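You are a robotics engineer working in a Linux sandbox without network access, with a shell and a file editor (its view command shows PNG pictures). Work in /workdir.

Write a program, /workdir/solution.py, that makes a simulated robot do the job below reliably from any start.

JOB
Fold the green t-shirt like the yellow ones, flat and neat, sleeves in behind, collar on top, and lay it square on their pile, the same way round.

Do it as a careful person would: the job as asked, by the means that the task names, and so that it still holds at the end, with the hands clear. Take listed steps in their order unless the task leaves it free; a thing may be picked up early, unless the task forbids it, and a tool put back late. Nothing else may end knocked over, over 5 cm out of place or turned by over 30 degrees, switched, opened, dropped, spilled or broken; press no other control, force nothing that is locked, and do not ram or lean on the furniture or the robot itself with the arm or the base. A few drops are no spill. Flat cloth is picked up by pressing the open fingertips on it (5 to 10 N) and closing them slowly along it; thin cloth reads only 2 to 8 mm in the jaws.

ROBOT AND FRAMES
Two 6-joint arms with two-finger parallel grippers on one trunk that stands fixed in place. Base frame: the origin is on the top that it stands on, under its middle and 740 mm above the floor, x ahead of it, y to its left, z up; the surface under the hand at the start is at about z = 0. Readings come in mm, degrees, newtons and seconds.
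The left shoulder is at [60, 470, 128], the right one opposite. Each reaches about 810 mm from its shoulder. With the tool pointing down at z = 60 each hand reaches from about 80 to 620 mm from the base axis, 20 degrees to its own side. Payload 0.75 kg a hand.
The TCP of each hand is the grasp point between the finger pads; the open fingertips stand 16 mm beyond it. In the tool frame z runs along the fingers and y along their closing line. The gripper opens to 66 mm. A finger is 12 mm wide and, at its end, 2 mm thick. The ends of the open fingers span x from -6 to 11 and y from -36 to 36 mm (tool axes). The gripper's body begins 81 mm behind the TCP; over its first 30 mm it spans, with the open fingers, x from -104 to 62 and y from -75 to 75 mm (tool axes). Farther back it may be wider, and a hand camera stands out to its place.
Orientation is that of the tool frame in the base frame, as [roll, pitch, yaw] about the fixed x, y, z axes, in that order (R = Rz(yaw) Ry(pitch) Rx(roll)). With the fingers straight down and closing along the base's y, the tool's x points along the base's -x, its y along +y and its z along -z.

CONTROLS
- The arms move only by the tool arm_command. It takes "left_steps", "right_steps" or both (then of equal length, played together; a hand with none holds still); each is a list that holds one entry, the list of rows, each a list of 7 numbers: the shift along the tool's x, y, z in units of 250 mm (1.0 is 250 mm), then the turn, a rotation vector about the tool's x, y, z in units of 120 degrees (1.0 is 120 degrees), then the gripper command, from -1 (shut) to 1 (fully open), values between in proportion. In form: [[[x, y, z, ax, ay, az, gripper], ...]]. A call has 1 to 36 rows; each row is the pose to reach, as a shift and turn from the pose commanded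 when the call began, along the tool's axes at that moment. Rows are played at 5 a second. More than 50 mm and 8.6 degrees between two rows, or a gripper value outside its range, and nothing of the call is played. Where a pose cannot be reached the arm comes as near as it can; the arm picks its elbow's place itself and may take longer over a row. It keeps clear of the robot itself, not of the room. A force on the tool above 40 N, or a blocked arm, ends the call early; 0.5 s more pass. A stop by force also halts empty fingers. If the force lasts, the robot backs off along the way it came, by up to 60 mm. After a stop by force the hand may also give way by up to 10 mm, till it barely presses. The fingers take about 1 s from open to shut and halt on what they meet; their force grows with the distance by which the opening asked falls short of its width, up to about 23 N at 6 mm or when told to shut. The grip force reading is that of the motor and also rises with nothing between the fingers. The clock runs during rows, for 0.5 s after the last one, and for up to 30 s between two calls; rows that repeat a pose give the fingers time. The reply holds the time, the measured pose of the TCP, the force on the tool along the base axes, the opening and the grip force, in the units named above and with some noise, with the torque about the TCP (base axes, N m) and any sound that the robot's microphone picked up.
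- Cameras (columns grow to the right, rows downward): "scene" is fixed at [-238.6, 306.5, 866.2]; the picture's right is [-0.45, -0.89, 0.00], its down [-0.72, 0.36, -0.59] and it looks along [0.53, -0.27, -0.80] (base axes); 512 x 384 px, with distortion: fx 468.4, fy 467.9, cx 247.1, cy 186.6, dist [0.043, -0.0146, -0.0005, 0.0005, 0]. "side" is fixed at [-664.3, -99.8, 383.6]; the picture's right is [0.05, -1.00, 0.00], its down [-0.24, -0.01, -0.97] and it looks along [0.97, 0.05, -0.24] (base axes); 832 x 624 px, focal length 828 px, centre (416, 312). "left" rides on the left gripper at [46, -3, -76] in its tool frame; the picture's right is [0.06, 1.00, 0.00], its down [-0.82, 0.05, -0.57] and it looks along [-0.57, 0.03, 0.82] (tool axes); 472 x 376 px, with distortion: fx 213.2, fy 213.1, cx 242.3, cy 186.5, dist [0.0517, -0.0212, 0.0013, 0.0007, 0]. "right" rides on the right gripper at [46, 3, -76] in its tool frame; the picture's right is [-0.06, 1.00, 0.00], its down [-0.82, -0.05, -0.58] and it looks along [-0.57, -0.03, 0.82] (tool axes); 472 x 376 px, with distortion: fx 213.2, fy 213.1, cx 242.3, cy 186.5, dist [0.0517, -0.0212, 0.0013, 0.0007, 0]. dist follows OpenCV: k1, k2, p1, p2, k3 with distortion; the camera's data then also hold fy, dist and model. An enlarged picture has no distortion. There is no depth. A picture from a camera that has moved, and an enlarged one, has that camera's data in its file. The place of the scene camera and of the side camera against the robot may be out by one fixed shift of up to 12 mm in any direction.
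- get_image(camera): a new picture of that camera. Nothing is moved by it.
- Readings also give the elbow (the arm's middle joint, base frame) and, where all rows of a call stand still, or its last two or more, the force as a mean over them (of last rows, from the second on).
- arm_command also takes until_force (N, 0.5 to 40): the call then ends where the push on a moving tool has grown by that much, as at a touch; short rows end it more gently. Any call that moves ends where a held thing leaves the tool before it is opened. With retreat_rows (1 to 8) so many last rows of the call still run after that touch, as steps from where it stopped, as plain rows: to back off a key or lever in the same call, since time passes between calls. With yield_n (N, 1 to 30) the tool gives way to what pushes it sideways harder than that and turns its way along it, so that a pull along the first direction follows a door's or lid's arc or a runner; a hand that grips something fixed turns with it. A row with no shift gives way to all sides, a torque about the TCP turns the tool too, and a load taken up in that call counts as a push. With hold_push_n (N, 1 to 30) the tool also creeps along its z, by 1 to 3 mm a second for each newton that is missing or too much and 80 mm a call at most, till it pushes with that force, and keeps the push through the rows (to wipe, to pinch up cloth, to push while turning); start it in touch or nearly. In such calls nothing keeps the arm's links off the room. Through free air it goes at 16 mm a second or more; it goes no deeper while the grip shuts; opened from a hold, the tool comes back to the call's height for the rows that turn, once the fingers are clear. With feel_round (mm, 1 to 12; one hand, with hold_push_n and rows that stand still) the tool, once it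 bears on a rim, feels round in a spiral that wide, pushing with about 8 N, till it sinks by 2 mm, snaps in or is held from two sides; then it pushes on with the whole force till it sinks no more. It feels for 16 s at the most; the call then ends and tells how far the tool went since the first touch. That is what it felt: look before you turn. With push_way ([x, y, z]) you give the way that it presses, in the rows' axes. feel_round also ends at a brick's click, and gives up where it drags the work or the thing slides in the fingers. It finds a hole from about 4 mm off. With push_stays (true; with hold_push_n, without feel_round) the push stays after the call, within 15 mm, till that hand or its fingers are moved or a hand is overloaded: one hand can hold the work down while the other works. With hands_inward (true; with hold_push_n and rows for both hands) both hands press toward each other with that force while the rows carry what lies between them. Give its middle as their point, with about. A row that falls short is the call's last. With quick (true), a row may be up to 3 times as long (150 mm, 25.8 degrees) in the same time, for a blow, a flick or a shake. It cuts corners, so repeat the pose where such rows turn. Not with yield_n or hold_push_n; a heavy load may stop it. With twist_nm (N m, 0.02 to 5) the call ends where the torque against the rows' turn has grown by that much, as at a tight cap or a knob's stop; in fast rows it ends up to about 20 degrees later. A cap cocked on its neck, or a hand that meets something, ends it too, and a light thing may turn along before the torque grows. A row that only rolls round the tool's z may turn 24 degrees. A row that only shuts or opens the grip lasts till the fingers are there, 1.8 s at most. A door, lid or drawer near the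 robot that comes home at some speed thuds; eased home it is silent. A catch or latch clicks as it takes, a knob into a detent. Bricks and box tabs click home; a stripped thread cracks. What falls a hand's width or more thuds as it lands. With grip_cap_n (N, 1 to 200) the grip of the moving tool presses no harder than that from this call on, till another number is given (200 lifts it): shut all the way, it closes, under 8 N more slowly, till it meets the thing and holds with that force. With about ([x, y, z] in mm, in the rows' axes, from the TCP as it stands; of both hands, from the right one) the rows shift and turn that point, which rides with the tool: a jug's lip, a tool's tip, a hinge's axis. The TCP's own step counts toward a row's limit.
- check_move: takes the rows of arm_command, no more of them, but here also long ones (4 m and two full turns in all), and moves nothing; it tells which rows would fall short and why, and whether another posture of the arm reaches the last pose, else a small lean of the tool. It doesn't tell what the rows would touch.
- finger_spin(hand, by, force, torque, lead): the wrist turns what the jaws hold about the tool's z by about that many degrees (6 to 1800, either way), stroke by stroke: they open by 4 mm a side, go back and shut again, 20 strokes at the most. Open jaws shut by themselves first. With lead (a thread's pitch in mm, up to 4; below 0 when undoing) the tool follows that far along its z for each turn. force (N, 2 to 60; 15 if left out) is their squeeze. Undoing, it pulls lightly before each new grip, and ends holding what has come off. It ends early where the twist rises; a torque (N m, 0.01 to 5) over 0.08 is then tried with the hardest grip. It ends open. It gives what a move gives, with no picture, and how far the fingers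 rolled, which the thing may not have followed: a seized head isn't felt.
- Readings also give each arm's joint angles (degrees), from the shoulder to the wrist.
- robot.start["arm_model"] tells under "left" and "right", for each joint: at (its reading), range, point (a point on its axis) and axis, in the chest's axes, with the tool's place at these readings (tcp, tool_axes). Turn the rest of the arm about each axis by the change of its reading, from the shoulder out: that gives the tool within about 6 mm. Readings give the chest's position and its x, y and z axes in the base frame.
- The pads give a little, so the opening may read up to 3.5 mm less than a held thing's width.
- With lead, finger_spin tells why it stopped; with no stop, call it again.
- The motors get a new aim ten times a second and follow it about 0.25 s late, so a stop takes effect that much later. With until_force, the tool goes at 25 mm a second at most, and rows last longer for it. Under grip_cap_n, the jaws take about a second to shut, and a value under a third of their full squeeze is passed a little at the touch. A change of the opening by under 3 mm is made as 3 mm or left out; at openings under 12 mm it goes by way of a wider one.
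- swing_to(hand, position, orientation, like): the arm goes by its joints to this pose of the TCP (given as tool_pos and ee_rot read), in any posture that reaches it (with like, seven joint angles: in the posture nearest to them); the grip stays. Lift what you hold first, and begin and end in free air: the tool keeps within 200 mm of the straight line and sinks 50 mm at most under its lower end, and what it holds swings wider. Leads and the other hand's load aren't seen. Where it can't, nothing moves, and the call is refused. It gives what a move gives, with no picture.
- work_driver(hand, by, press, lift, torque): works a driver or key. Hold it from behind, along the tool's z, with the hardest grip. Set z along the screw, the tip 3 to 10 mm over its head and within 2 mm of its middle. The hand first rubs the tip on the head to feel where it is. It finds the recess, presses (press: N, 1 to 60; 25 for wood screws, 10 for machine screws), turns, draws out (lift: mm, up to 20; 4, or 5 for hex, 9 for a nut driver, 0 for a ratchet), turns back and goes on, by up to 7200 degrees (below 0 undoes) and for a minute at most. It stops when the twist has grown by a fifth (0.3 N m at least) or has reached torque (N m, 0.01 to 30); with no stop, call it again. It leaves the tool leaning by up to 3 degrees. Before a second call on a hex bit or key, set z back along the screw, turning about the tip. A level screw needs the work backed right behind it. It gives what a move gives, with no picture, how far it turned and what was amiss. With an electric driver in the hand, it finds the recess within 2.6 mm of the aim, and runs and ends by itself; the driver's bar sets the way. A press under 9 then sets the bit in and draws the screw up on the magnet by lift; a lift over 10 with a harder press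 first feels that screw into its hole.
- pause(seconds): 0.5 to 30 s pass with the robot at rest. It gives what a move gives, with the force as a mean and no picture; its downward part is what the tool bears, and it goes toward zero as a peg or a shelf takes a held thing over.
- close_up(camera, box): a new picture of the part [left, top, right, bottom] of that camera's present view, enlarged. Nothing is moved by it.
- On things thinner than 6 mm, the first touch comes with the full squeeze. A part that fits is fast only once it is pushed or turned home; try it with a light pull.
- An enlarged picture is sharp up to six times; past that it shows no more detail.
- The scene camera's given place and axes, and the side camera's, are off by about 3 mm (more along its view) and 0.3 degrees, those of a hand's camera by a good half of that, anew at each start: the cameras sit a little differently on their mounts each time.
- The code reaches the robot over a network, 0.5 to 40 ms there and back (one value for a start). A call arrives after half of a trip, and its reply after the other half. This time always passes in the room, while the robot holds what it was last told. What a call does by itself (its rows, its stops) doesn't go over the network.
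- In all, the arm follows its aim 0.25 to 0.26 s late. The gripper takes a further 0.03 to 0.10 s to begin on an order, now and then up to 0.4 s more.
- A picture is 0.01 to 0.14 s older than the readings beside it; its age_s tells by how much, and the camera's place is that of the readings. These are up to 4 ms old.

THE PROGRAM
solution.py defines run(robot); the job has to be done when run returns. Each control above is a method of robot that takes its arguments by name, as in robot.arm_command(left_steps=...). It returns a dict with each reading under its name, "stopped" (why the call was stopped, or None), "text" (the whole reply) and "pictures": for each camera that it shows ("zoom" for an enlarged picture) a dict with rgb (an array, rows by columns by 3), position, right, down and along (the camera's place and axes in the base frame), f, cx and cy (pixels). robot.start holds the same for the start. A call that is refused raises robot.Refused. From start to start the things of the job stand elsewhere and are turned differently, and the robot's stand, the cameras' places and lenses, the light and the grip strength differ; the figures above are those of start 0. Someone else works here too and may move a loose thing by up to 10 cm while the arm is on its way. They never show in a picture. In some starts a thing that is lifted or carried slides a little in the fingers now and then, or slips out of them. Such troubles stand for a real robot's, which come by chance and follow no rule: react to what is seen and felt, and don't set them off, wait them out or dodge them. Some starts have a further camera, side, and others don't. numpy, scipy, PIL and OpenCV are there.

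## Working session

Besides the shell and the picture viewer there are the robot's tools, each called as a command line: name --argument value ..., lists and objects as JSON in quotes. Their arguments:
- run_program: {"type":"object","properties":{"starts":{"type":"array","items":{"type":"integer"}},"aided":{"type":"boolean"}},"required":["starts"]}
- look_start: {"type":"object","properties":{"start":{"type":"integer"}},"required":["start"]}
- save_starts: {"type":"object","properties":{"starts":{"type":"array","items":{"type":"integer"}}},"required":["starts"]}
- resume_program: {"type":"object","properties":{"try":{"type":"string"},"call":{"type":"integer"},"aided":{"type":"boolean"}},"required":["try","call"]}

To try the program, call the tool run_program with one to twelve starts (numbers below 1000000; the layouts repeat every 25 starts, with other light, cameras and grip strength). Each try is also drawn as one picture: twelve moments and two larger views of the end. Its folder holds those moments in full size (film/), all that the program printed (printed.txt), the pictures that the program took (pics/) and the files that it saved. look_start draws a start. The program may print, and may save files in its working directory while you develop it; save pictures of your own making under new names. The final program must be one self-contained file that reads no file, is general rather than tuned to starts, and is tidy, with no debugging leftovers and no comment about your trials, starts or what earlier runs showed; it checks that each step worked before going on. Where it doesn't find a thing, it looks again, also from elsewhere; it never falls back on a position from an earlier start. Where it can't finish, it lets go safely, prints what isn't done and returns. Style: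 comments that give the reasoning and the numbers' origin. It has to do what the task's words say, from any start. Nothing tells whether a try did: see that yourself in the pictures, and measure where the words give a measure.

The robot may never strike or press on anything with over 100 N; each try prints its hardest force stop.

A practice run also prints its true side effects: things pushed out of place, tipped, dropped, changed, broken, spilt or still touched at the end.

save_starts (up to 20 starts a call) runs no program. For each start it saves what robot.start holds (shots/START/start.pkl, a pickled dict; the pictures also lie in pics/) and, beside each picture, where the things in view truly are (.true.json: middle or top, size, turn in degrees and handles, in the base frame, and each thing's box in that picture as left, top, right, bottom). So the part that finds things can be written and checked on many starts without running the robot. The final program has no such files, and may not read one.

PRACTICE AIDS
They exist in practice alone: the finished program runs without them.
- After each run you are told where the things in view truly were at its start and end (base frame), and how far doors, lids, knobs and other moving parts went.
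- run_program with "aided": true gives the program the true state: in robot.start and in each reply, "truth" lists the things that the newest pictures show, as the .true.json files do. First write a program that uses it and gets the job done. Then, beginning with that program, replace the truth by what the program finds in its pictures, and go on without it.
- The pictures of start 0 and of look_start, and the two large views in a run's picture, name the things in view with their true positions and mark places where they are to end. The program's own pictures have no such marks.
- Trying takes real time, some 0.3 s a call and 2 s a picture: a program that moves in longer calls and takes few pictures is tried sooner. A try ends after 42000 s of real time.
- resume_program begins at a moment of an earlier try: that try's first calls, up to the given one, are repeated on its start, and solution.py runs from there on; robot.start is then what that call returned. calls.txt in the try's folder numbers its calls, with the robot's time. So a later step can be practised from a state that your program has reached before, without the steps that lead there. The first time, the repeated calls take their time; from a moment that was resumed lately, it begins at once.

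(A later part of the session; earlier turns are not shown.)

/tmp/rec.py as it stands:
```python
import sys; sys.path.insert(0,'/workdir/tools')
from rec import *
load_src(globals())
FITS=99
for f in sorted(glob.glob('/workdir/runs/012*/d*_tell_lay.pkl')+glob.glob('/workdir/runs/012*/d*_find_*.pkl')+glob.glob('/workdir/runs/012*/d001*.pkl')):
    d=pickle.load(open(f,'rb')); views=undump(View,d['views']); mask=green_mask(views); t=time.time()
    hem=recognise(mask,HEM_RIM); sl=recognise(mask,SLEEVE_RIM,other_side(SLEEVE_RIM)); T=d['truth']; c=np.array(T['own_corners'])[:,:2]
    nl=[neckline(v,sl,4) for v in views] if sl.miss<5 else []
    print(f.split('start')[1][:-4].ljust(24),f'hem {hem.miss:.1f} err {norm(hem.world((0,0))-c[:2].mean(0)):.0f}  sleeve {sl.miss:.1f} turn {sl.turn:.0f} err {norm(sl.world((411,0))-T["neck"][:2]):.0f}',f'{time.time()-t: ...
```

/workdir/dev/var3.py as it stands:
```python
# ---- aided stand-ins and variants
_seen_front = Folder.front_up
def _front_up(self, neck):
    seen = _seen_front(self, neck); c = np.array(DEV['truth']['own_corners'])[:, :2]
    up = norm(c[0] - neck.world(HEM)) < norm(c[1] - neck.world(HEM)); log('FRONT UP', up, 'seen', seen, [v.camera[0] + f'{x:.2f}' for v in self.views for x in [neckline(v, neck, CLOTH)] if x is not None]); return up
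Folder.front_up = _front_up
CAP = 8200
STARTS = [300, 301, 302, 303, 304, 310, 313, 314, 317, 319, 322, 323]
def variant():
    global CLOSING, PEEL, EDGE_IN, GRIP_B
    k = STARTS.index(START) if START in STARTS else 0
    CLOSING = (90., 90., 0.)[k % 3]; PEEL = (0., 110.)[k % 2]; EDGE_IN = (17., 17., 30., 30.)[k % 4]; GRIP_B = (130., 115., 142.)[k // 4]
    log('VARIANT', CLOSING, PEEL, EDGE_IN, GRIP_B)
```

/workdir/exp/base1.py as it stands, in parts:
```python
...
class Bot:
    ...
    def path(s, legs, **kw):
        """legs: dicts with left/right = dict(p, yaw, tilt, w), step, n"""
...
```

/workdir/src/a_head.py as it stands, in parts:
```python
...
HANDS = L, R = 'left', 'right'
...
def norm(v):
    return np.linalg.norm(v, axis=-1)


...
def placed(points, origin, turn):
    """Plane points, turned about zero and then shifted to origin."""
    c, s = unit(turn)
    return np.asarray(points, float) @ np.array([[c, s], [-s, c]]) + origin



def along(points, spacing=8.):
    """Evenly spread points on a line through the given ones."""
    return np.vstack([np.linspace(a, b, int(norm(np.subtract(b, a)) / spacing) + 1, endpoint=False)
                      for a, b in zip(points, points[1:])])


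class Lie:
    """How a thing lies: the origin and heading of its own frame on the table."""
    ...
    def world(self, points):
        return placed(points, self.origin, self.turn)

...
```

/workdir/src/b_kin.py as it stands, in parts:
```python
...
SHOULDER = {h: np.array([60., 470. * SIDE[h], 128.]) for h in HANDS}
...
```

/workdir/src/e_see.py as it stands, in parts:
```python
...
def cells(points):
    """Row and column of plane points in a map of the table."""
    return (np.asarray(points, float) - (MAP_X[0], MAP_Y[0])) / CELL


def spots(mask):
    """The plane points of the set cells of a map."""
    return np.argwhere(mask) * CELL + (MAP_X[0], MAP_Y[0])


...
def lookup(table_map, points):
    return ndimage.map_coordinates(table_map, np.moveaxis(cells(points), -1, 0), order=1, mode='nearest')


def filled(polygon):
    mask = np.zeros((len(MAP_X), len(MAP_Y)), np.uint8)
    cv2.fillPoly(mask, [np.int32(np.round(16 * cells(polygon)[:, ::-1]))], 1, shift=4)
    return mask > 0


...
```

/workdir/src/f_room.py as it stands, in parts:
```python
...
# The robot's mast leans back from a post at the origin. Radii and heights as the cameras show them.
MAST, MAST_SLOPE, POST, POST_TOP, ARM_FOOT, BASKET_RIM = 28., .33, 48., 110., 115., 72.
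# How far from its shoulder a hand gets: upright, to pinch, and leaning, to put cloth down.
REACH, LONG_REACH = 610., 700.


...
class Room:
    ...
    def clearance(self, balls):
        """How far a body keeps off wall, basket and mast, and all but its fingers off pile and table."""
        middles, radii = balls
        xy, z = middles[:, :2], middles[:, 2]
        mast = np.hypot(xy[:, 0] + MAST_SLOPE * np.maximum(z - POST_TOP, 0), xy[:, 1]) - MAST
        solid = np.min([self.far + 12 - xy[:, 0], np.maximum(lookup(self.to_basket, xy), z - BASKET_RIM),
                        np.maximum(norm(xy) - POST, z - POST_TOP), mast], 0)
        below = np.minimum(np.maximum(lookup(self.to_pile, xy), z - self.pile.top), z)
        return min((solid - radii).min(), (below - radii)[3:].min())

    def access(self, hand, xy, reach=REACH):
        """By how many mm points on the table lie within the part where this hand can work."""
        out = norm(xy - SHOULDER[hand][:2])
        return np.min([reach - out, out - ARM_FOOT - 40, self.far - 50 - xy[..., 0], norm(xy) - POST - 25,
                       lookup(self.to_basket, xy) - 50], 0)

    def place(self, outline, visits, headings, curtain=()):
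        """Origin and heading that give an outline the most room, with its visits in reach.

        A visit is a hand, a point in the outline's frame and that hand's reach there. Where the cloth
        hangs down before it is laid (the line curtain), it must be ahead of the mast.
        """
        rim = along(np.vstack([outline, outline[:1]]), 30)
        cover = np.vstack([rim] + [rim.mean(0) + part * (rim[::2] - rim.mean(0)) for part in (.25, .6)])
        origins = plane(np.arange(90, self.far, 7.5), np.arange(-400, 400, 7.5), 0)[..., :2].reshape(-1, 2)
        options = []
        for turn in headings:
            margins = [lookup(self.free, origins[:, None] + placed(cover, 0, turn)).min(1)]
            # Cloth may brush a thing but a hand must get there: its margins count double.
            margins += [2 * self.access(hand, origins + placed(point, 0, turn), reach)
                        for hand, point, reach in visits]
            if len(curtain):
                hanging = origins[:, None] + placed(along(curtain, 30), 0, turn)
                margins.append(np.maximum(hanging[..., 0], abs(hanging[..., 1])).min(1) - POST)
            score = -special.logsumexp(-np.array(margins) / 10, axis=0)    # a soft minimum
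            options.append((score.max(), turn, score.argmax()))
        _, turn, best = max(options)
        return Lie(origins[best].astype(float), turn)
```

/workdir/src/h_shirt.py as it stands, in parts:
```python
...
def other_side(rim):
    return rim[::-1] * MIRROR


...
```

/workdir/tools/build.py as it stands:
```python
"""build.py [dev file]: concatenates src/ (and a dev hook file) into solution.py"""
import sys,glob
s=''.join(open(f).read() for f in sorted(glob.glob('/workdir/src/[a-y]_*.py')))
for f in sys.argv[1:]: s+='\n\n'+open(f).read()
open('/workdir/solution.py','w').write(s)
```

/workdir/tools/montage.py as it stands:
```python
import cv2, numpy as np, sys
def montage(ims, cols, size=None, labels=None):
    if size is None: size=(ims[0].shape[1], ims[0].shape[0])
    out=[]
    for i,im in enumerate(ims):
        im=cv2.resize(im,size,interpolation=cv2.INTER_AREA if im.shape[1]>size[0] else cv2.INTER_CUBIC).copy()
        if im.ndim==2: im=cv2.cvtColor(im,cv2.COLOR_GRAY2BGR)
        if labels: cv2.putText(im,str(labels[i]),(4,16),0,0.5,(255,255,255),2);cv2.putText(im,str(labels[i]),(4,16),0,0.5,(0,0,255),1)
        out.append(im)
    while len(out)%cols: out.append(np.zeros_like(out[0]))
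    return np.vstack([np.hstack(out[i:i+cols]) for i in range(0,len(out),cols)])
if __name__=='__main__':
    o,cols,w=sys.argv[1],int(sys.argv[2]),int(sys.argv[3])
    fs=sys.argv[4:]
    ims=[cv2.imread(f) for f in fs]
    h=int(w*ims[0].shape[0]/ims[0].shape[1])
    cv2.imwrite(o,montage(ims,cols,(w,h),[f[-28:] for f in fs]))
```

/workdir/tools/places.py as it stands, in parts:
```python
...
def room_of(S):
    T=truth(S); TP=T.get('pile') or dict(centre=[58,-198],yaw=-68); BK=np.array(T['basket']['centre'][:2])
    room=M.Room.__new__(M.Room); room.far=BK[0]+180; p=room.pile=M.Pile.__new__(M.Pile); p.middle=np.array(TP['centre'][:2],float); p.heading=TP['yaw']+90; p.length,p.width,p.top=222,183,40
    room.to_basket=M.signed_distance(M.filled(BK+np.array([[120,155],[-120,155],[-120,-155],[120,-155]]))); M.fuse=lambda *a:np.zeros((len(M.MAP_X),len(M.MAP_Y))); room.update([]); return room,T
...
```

View /workdir/view/sheet.jpg

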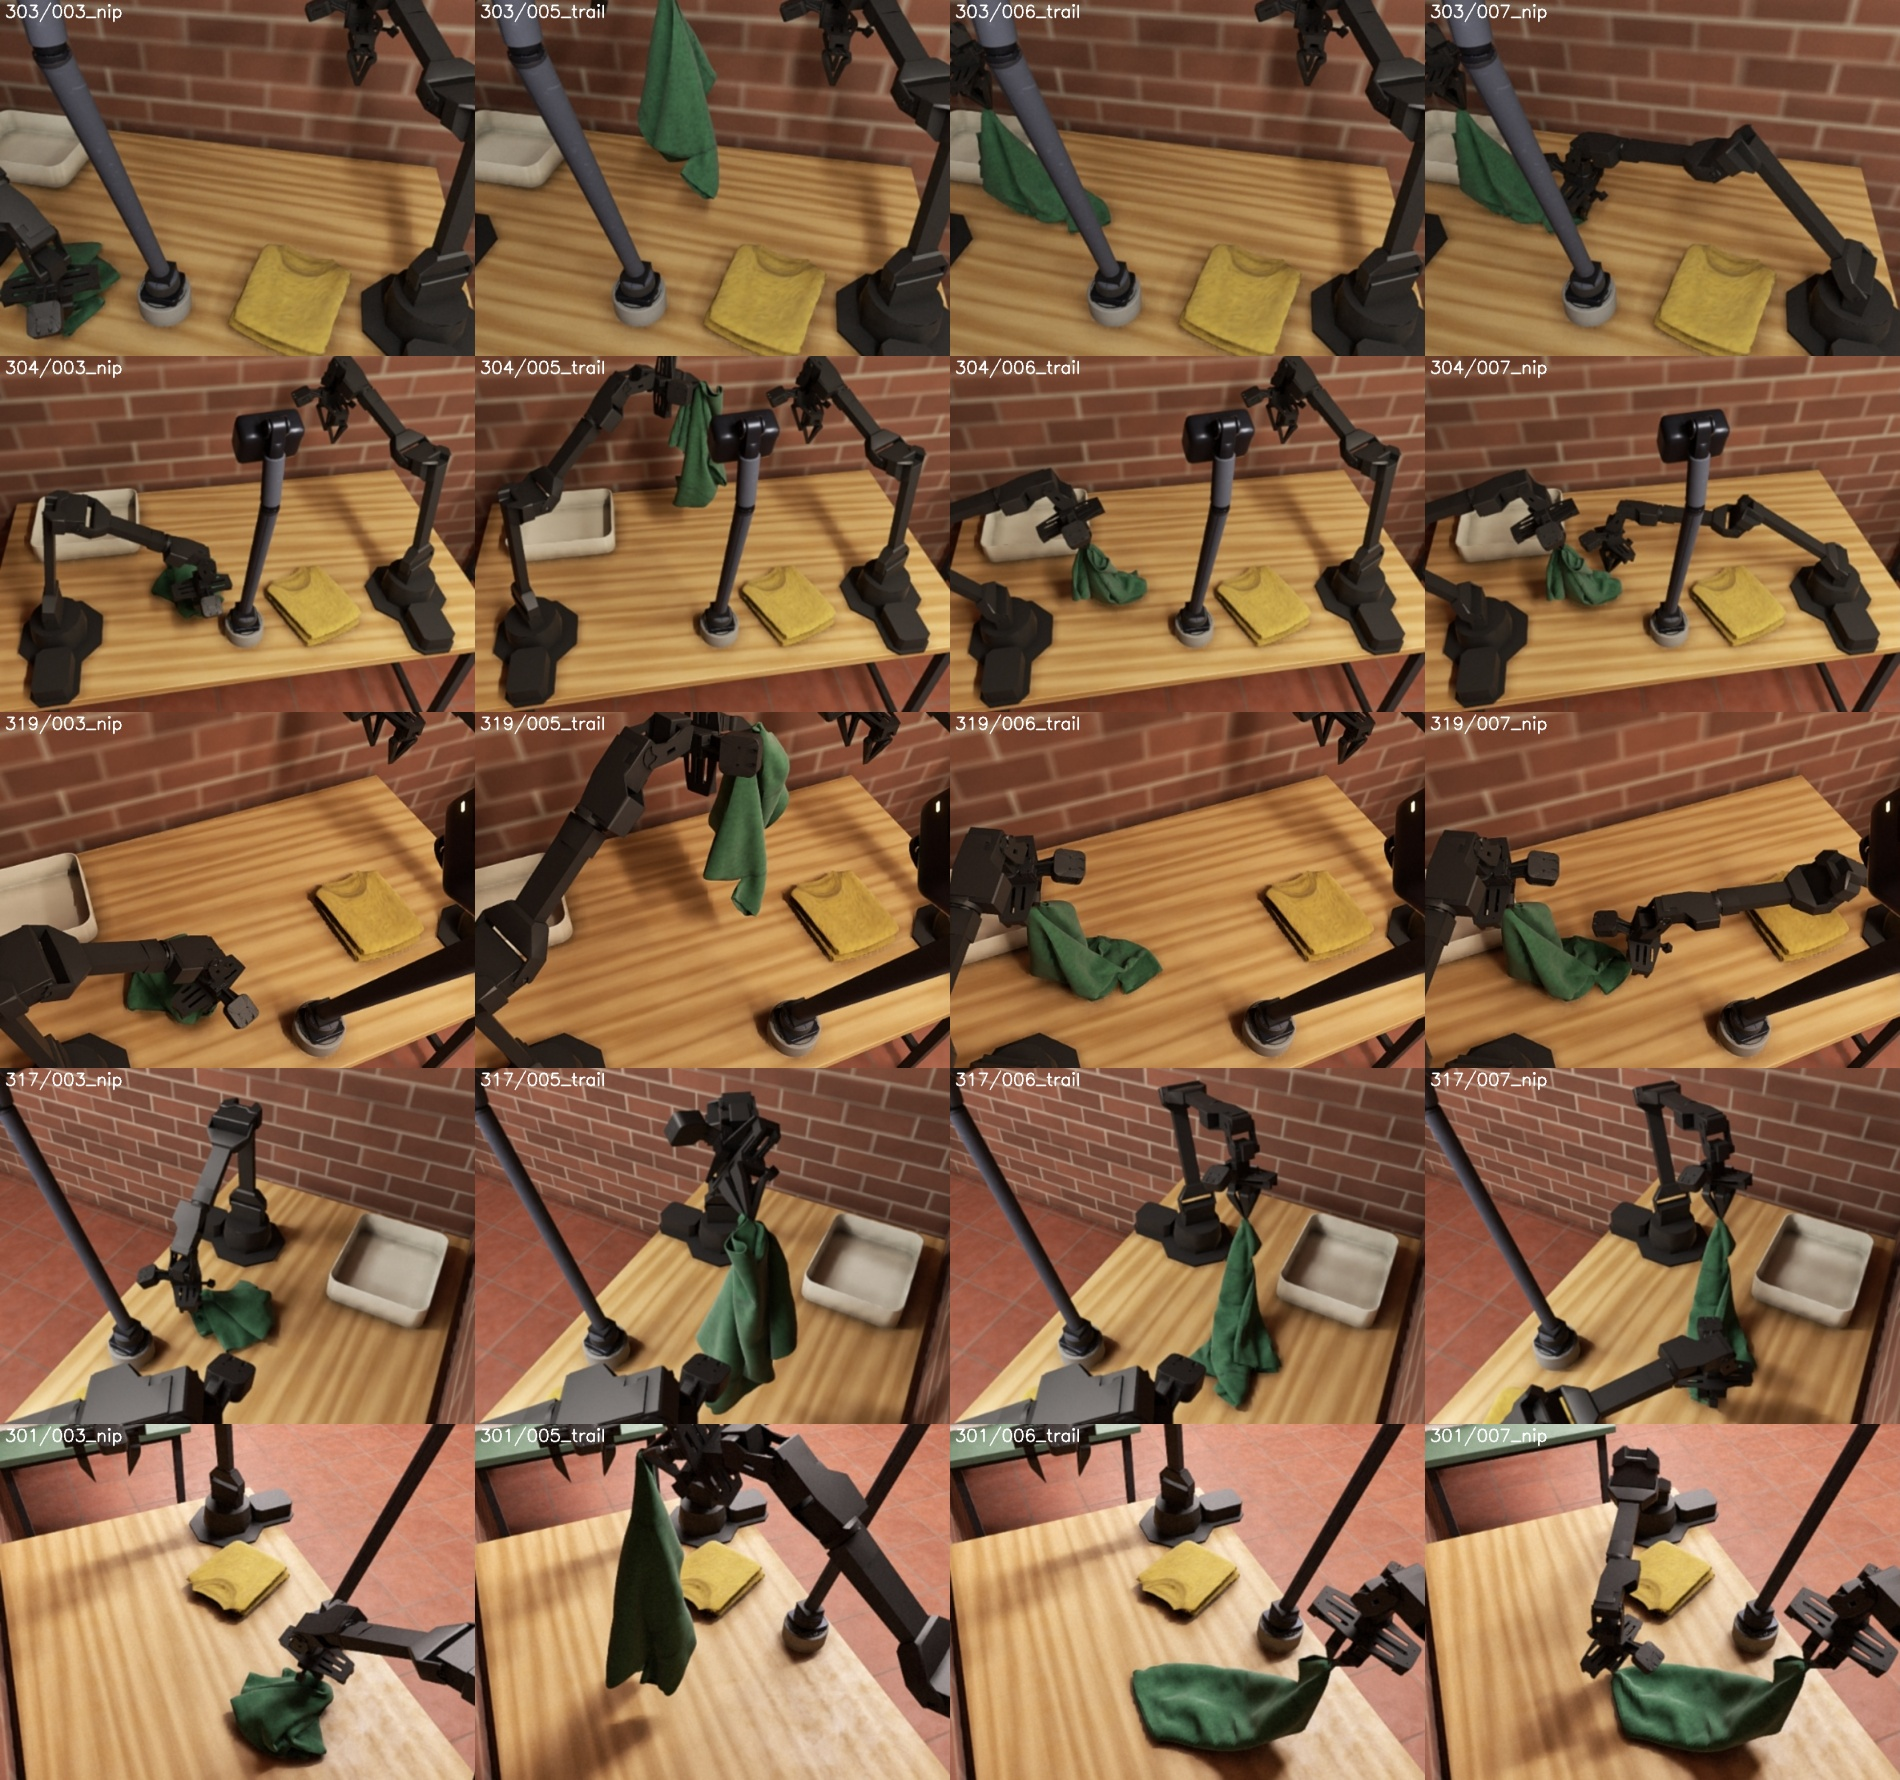

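```bash
cd /workdir; cat tools/places.py; cat tools/rec.py; grep -B12 -A3 -m1 "SETBACK" runs/013_start310/log.txt | cut -c1-250; grep -B10 -m1 "SETBACK" runs/013_start303/log.txt | cut -c1-250;  grep -B6 "SETBACK the right" runs/013_start322/log.txt | cut -c1-250; grep -B6 "SETBACK stopped" runs/013_start3{00,23}/log.txt | cut -c1-300
```

```text
"""Draw the planner's placements on the true layouts."""
import sys; sys.path.insert(0,'/workdir/tools')
import numpy as np, cv2, importlib.util, os, types
from truth import truth
from montage import montage
os.makedirs('/tmp/pl',exist_ok=True); os.chdir('/tmp/pl')
sp=importlib.util.spec_from_file_location('sol','/workdir/solution.py');M=importlib.util.module_from_spec(sp);sp.loader.exec_module(M)
def room_of(S):
    T=truth(S); TP=T.get('pile') or dict(centre=[58,-198],yaw=-68); BK=np.array(T['basket']['centre'][:2])
    room=M.Room.__new__(M.Room); room.far=BK[0]+180; p=room.pile=M.Pile.__new__(M.Pile); p.middle=np.array(TP['centre'][:2],float); p.heading=TP['yaw']+90; p.length,p.width,p.top=222,183,40
    room.to_basket=M.signed_distance(M.filled(BK+np.array([[120,155],[-120,155],[-120,-155],[120,-155]]))); M.fuse=lambda *a:np.zeros((len(M.MAP_X),len(M.MAP_Y))); room.update([]); return room,T
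if __name__=='__main__':
  ims=[]
  for S in range(25):
    room,T=room_of(S); f=M.Folder.__new__(M.Folder); f.room=room; f.arms=types.SimpleNamespace(reading={'time':0}); got=[]
    class Done(Exception): pass
    place=room.place
    def spy(o,v,h): r=place(o,v,h); got.append((o,v,r)); raise Done
    room.place=spy; M.dump=lambda *a,**k:0
    for fn in (f.trail,f.lay_taut,f.lay_flat):
        try: fn()
        except Done: pass
    im=np.uint8(np.where(room.free[...,None]>0,(230,230,230),(120,120,120))).copy(); px=lambda p:np.int32(M.cells(p)[...,::-1]); txt=[]
    for (o,v,(org,turn)),c in zip(got,((200,120,0),(0,0,200),(0,130,0))):
        W=M.placed(o,org,turn); cv2.polylines(im,[px(W)],True,c,2)
        inner=M.lookup(room.free,M.spots(M.filled(W))).min(); reach=min(r-M.norm(M.placed(p,org,turn)-M.SHOULDER[h][:2]) for h,p,r in v)
        txt.append(f'{turn} free {inner:.0f} reach {reach:.0f}')
    print(S,'far',room.far,'pile',room.pile.middle,' | '.join(txt))
    im=im[::-1,::-1].copy(); cv2.putText(im,str(S),(5,25),0,.9,(0,0,0),2); ims.append(im)
  cv2.imwrite('/workdir/view/places.png',montage(ims,5,(366,288)))
import sys; sys.path.insert(0,'/workdir/tools')
from lib import *
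def undump(View,ds):
    out=[]
    for d in ds:
        v=View.__new__(View); v.__dict__.update(d); out.append(v)
    return out
class FakeRobot:
    start={'pictures':{'scene':0,'left':0,'right':0,'side':0}}
class FakeArms:
    robot=FakeRobot()
        #66 t=89.7 rows 5 real 49 l [266. 444.  64.] w 29.5 g 0.1 Fz -4 r [516.  -3.  42.] w 29.5 g 0.1 Fz -2 
        SNAP 11 release corners [[329, 178, 12], [523, 101, 12], [191, 14, 1], [246, 463, 23]] neck [120, 259, 3] open 0.74 top 33.0
        POSES {left:P([269. 452.  55.],y-34,l[0. 0.]),right:P([516.   9.  55.],y125,l[ 7. 29.])} TIPS [266. 452.  50.] [515.   9.  26.]
  > find_ends () t=90 real=1882
    #69 t=92.9 rows 12 real 10 l [378. 296. 344.] w 65.9 g 0.0 Fz -7 r [ 382. -296.  335.] w 65.9 g 0.0 Fz -4 
    #73 t=94.5 rows 5 real 4 l [383. 239. 364.] w 65.9 g 0.0 Fz 7 r [ 383. -244.  359.] w 65.9 g 0.1 Fz 7 
  < find_ends (None,Lie([532. 215.],174.2,m1.8),False)
  > lay_by (Lie([532. 215.],174.2,m1.8),[381. 115.],0) t=94 real=1901
    > pinch ({left:fn,right:fn}) t=94 real=1901
      #76 t=99.6 rows 14 real 11 l [158. 357. 143.] w 65.9 g 0.2 Fz 3 r [110. 118. 134.] w 65.9 g 0.0 Fz -4 
      > nip ({left:P([170. 365.   0.],y-5,l[ 0. -0.]),right:P([142. 138.   0.],y25,l[18.  8.])},6.0) t=100 real=1916
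        #79 t=102.0 rows 4 real 6 l [162. 356.  85.] w 31.0 g 0.0 Fz 2 r [141. 131.  59.] w 29.9 g 0.0 Fz -2 
        SETBACK a hand fell short of its aim
> let_go () t=102 real=1922
  > release () t=102 real=1922
    SNAP 14 release corners [[329, 178, 12], [523, 101, 12], [191, 14, 1], [246, 463, 23]] neck [120, 259, 3] open 0.74 top 33.0
  > find_ends () t=207 real=4528
    #160 t=209.5 rows 9 real 7 l [379. 291. 337.] w 66.0 g 0.0 Fz -7 r [ 381. -309.  333.] w 66.0 g 0.0 Fz -5 
    #164 t=211.1 rows 5 real 4 l [379. 237. 358.] w 66.0 g 0.0 Fz 6 r [ 380. -254.  350.] w 66.0 g 0.1 Fz 6 
  < find_ends (None,None,False)
  > take_corner () t=211 real=4543
    #167 t=214.4 rows 8 real 7 l [388.  65. 237.] w 66.0 g 0.0 Fz -7 
    #169 t=216.4 rows 5 real 5 r [ 374. -311.  347.] w 66.0 g 0.0 Fz 2 
    > pinch ({left:fn}) t=216 real=4558
      #170 t=221.2 rows 18 real 12 l [502. 241. 145.] w 66.0 g 0.1 Fz 3 
      > nip ({left:P([518. 274.   0.],y-112,l[4. 9.])},6.0) t=221 real=4572
        SETBACK the way of a hand is not free
        #163 t=202.1 rows 16 real 103 l [249. 384. 272.] w 4.0 g 23.6 Fz 4 
        SNAP 30 trail corners [[224, 355, 152], [269, 369, 75], [233, 277, 6], [176, 429, 4]] neck [276, 390, 2] open 0.15 top 274.0
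        POSES {left:P([255. 380. 260.],y-54,l[  9. -12.]),right:P([ 380. -300.  330.],y90,l[0. 0.])} TIPS [256. 377. 260.] [ 378. -304.  331.]
    < trail Lie([255.  50.],90.0,m0.0)
    #168 t=203.7 rows 5 real 41 r [ 378. -250.  360.] w 66.0 g 0.0 Fz 5 
    > pinch ({right:fn}) t=204 real=4254
      SETBACK the right hand cannot reach [234. 299.   0.]
runs/013_start300/log.txt-      > nip ({left:P([109. 306.   0.],y-57,l[ 0. -0.])},10.0) t=286 real=5220
runs/013_start300/log.txt-        #266 t=287.5 rows 4 real 15 l [114. 298.  35.] w 30.1 g 0.0 Fz 4 
runs/013_start300/log.txt-        #267 t=288.6 rows 3 real 37 l [113. 298.  18.] w 29.7 g 0.1 Fz 12 
runs/013_start300/log.txt-        #268 t=290.2 rows 6 real 58 l [113. 292.  19.] w 2.4 g 25.7 Fz 6 stopped in row 2 (left hand): the force on the tool passed its limit at 40 N (the readings are from after the stop); the commanded pose is now the measured one
runs/013_start300/log.txt-        SNAP 47 nip corners [[131, 308, 1], [92, 282, 22], [182, 101, 6], [157, 111, 1]] neck [294, 95, 2] open 0.28 top 84.0
runs/013_start300/log.txt-        POSES {left:P([111. 297.   2.],y-57,l[0. 0.]),right:P([ 380. -240.  350.],y90,l[ 0. 22.])} TIPS [111. 297.   2.] [ 383. -243.  346.]
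runs/013_start300/log.txt:        SETBACK stopped in row 2 (left hand): the force on the tool passed its limit at 40 N (the readings are from after the stop); the commanded pose is now the measured one
--
runs/013_start323/log.txt-  < find_ends (Lie([419. -50.],130.9,m3.7),Lie([460. -50.],135.2,m3.3),False)
runs/013_start323/log.txt-  > lay_by (Lie([460. -50.],135.2,m3.3),[369. 142.],0) t=280 real=5017
runs/013_start323/log.txt-    > pinch ({left:fn,right:fn}) t=280 real=5017
runs/013_start323/log.txt-      #236 t=284.6 rows 14 real 8 l [284. 270. 140.] w 66.0 g 0.0 Fz 1 r [103. 108. 134.] w 64.3 g 0.1 Fz -3 
runs/013_start323/log.txt-      > nip ({left:P([292. 278.   0.],y-48,l[ 13. -15.]),right:P([ 90. 112.   0.],y132,l[-0.  0.])},6.0) t=285 real=5028
runs/013_start323/log.txt-        #239 t=286.8 rows 5 real 14 l [300. 272.  84.] w 38.4 g 0.0 Fz -3 r [ 94. 112.  55.] w 29.6 g 0.1 Fz -2 stopped in row 5 (left hand): the force on the tool passed its limit at 49 N (the readings are from after the stop); the commanded pose is now the measured one
runs/013_start323/log.txt:        SETBACK stopped in row 5 (left hand): the force on the tool passed its limit at 49 N (the readings are from after the stop); the commanded pose is now the measured one
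```

```bash
cd /workdir; python3 - <<'E'
import re
p='src/f_room.py'; s=open(p).read()
s=s.replace('''        solid = np.min([self.far + 12 - xy[:, 0], np.maximum(lookup(self.to_basket, xy), z - BASKET_RIM),
                        np.maximum(norm(xy) - POST, z - POST_TOP), mast], 0)
''','''        solid = np.min([self.far + 12 - xy[:, 0], np.maximum(lookup(self.to_basket, xy), z - BASKET_RIM),
                        np.maximum(norm(xy) - POST, z - POST_TOP), mast]
                       + [np.maximum(norm(xy - SHOULDER[h][:2]) - TURRET, z - TURRET_TOP) for h in HANDS], 0)
''')
s=s.replace('''MAST, MAST_SLOPE, POST, POST_TOP, ARM_FOOT, BASKET_RIM = 28., .33, 48., 110., 115., 72.
''','''MAST, MAST_SLOPE, POST, POST_TOP, BASKET_RIM = 28., .33, 48., 110., 72.
ARM_FOOT, TURRET, TURRET_TOP = 115., 65., 200.    # each arm stands on a plate and turns on a turret
''')
s=s.replace('''REACH, LONG_REACH = 610., 700.
''','''REACH, LONG_REACH, NEAREST = 610., 700., 185.
''')
s=s.replace('out - ARM_FOOT - 40,','out - NEAREST,')
s=s.replace('''    def place(self, outline, visits, headings, curtain=()):''','''    def place(self, outline, visits, headings, curtain=None):''')
s=s.replace('''        A visit is a hand, a point in the outline's frame and that hand's reach there. Where the cloth
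        hangs down before it is laid (the line curtain), it must be ahead of the mast.
''','''        A visit is a hand, a point in the outline's frame and that hand's reach there. The curtain
        (hand -> point) is where the cloth hangs down before it is laid, between mast and wall.
''')
s=s.replace('''            if len(curtain):
                hanging = origins[:, None] + placed(along(curtain, 30), 0, turn)
                margins.append(np.maximum(hanging[..., 0], abs(hanging[..., 1])).min(1) - POST)
''','''            if curtain:
                hanging = origins[:, None] + placed(along(list(curtain.values()), 30), 0, turn)
                margins.append(np.maximum(hanging[..., 0], abs(hanging[..., 1])).min(1) - POST)
                for hand, point in curtain.items():
                    top = origins + placed(point, 0, turn)
                    out = norm(top - SHOULDER[hand][:2])
                    margins += [2 * (LONG_REACH - out), 2 * (out - 120), 2 * (self.far - 25 - top[:, 0])]
''')
s=s.replace('''        _, turn, best = max(options)
        return Lie(origins[best].astype(float), turn)''','''        score, turn, best = max(options)
        self.score = score
        return Lie(origins[best].astype(float), turn)''')
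open(p,'w').write(s)
E
python3 tools/build.py dev/hooks.py dev/var3.py; cat > /tmp/pl1.py <<'E'
import sys; sys.path.insert(0,'/workdir/tools')
from places import *
L,R=M.L,M.R; H=M.HANDS; SD=M.SIDE
def both(o): o=np.array(o,float); return np.vstack([o,M.other_side(o)])
ims=[]
for S in range(25):
    room,T=room_of(S); txt=[]; im=np.uint8(np.where(room.free[...,None]>0,(230,230,230),(120,120,120))).copy(); px=lambda p:np.int32(M.cells(p)[...,::-1])
    fold=[(R,(385,-98),610),(L,(14,93),610)][:1]+[(L,(14,-93),610)]
    for name,start,end,o,v,c in (('S',-62,369,both([(423,60),(380,165),(250,185),(-25,160)]),fold,(200,120,0)),
        ('S+',-62,369,both([(423,60),(380,165),(250,185),(-25,160)]),fold+[(R,(14,-142),660),(L,(14,142),660),(L,(369,142),660)],(0,130,0)),
        ('T',455,14,both([(440,60),(390,185),(250,185),(0,156)]),fold+[(L,(369,142),680)],(0,0,200))):
        lie=room.place(o,v+[(h,(end,SD[h]*152),700) for h in H],range(-50,1,5),{h:np.array([start,SD[h]*152]) for h in H})
        W=lie.world(o); cv2.polylines(im,[px(W)],True,c,2); txt.append(f'{name} {lie.turn} score {room.score:.0f} free {M.lookup(room.free,M.spots(M.filled(W))).min():.0f}')
    print(S,'far',room.far,' | '.join(txt)); im=im[::-1,::-1].copy(); cv2.putText(im,str(S),(5,25),0,.9,(0,0,0),2); ims.append(im)
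cv2.imwrite('/workdir/view/places.png',montage(ims,5,(366,288)))
E
python3 /tmp/pl1.py
```

```text
0 far 580.0 S -40 score 2 free 22 | S+ -35 score 2 free 17 | T -45 score -0 free -4
1 far 680.0 S -35 score 5 free 47 | S+ -35 score 5 free 46 | T -35 score 4 free 47
2 far 680.0 S -15 score 1 free 9 | S+ -15 score 1 free 9 | T -10 score 1 free 12
3 far 580.0 S -45 score 4 free 37 | S+ -50 score 3 free 33 | T -45 score 2 free 25
4 far 630.0 S -40 score 2 free 19 | S+ -40 score 2 free 13 | T -40 score 1 free 13
5 far 630.0 S -45 score 2 free 18 | S+ -15 score 2 free 28 | T -10 score 2 free 22
6 far 680.0 S -35 score 4 free 45 | S+ -35 score 4 free 43 | T -35 score 4 free 41
7 far 630.0 S -45 score 6 free 55 | S+ -40 score 5 free 53 | T -45 score 5 free 51
8 far 680.0 S -25 score 3 free 28 | S+ -25 score 3 free 28 | T -25 score 3 free 28
9 far 630.0 S -35 score 5 free 50 | S+ -35 score 5 free 50 | T -10 score 3 free 36
10 far 680.0 S -30 score -0 free -9 | S+ -30 score -0 free -9 | T -30 score -0 free -7
11 far 680.0 S -25 score 1 free 7 | S+ -25 score 1 free 1 | T -20 score 1 free 2
12 far 680.0 S -30 score 4 free 36 | S+ -30 score 4 free 36 | T -20 score 4 free 38
13 far 680.0 S -15 score -0 free -9 | S+ -15 score -0 free -9 | T -20 score -1 free -11
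14 far 680.0 S -25 score 2 free 20 | S+ -25 score 2 free 20 | T -20 score 2 free 24
15 far 680.0 S -35 score 5 free 47 | S+ -35 score 5 free 46 | T -15 score 4 free 48
16 far 680.0 S -15 score 3 free 29 | S+ -15 score 2 free 26 | T -15 score 3 free 26
17 far 630.0 S -35 score 4 free 43 | S+ -35 score 4 free 43 | T -40 score 3 free 36
18 far 680.0 S -35 score 4 free 41 | S+ -35 score 4 free 41 | T -15 score 5 free 50
19 far 680.0 S -30 score 6 free 57 | S+ -30 score 6 free 57 | T -30 score 4 free 51
20 far 630.0 S -30 score 0 free -1 | S+ -30 score 0 free -1 | T -10 score 0 free -4
21 far 630.0 S -30 score 3 free 23 | S+ -30 score 3 free 23 | T -35 score 2 free 16
22 far 680.0 S -25 score 2 free 22 | S+ -25 score 2 free 22 | T -25 score 2 free 22
23 far 580.0 S -5 score 1 free 18 | S+ -5 score 0 free 18 | T 0 score 1 free 19
24 far 680.0 S -30 score -0 free -11 | S+ -30 score -0 free -11 | T -25 score -1 free -10
```

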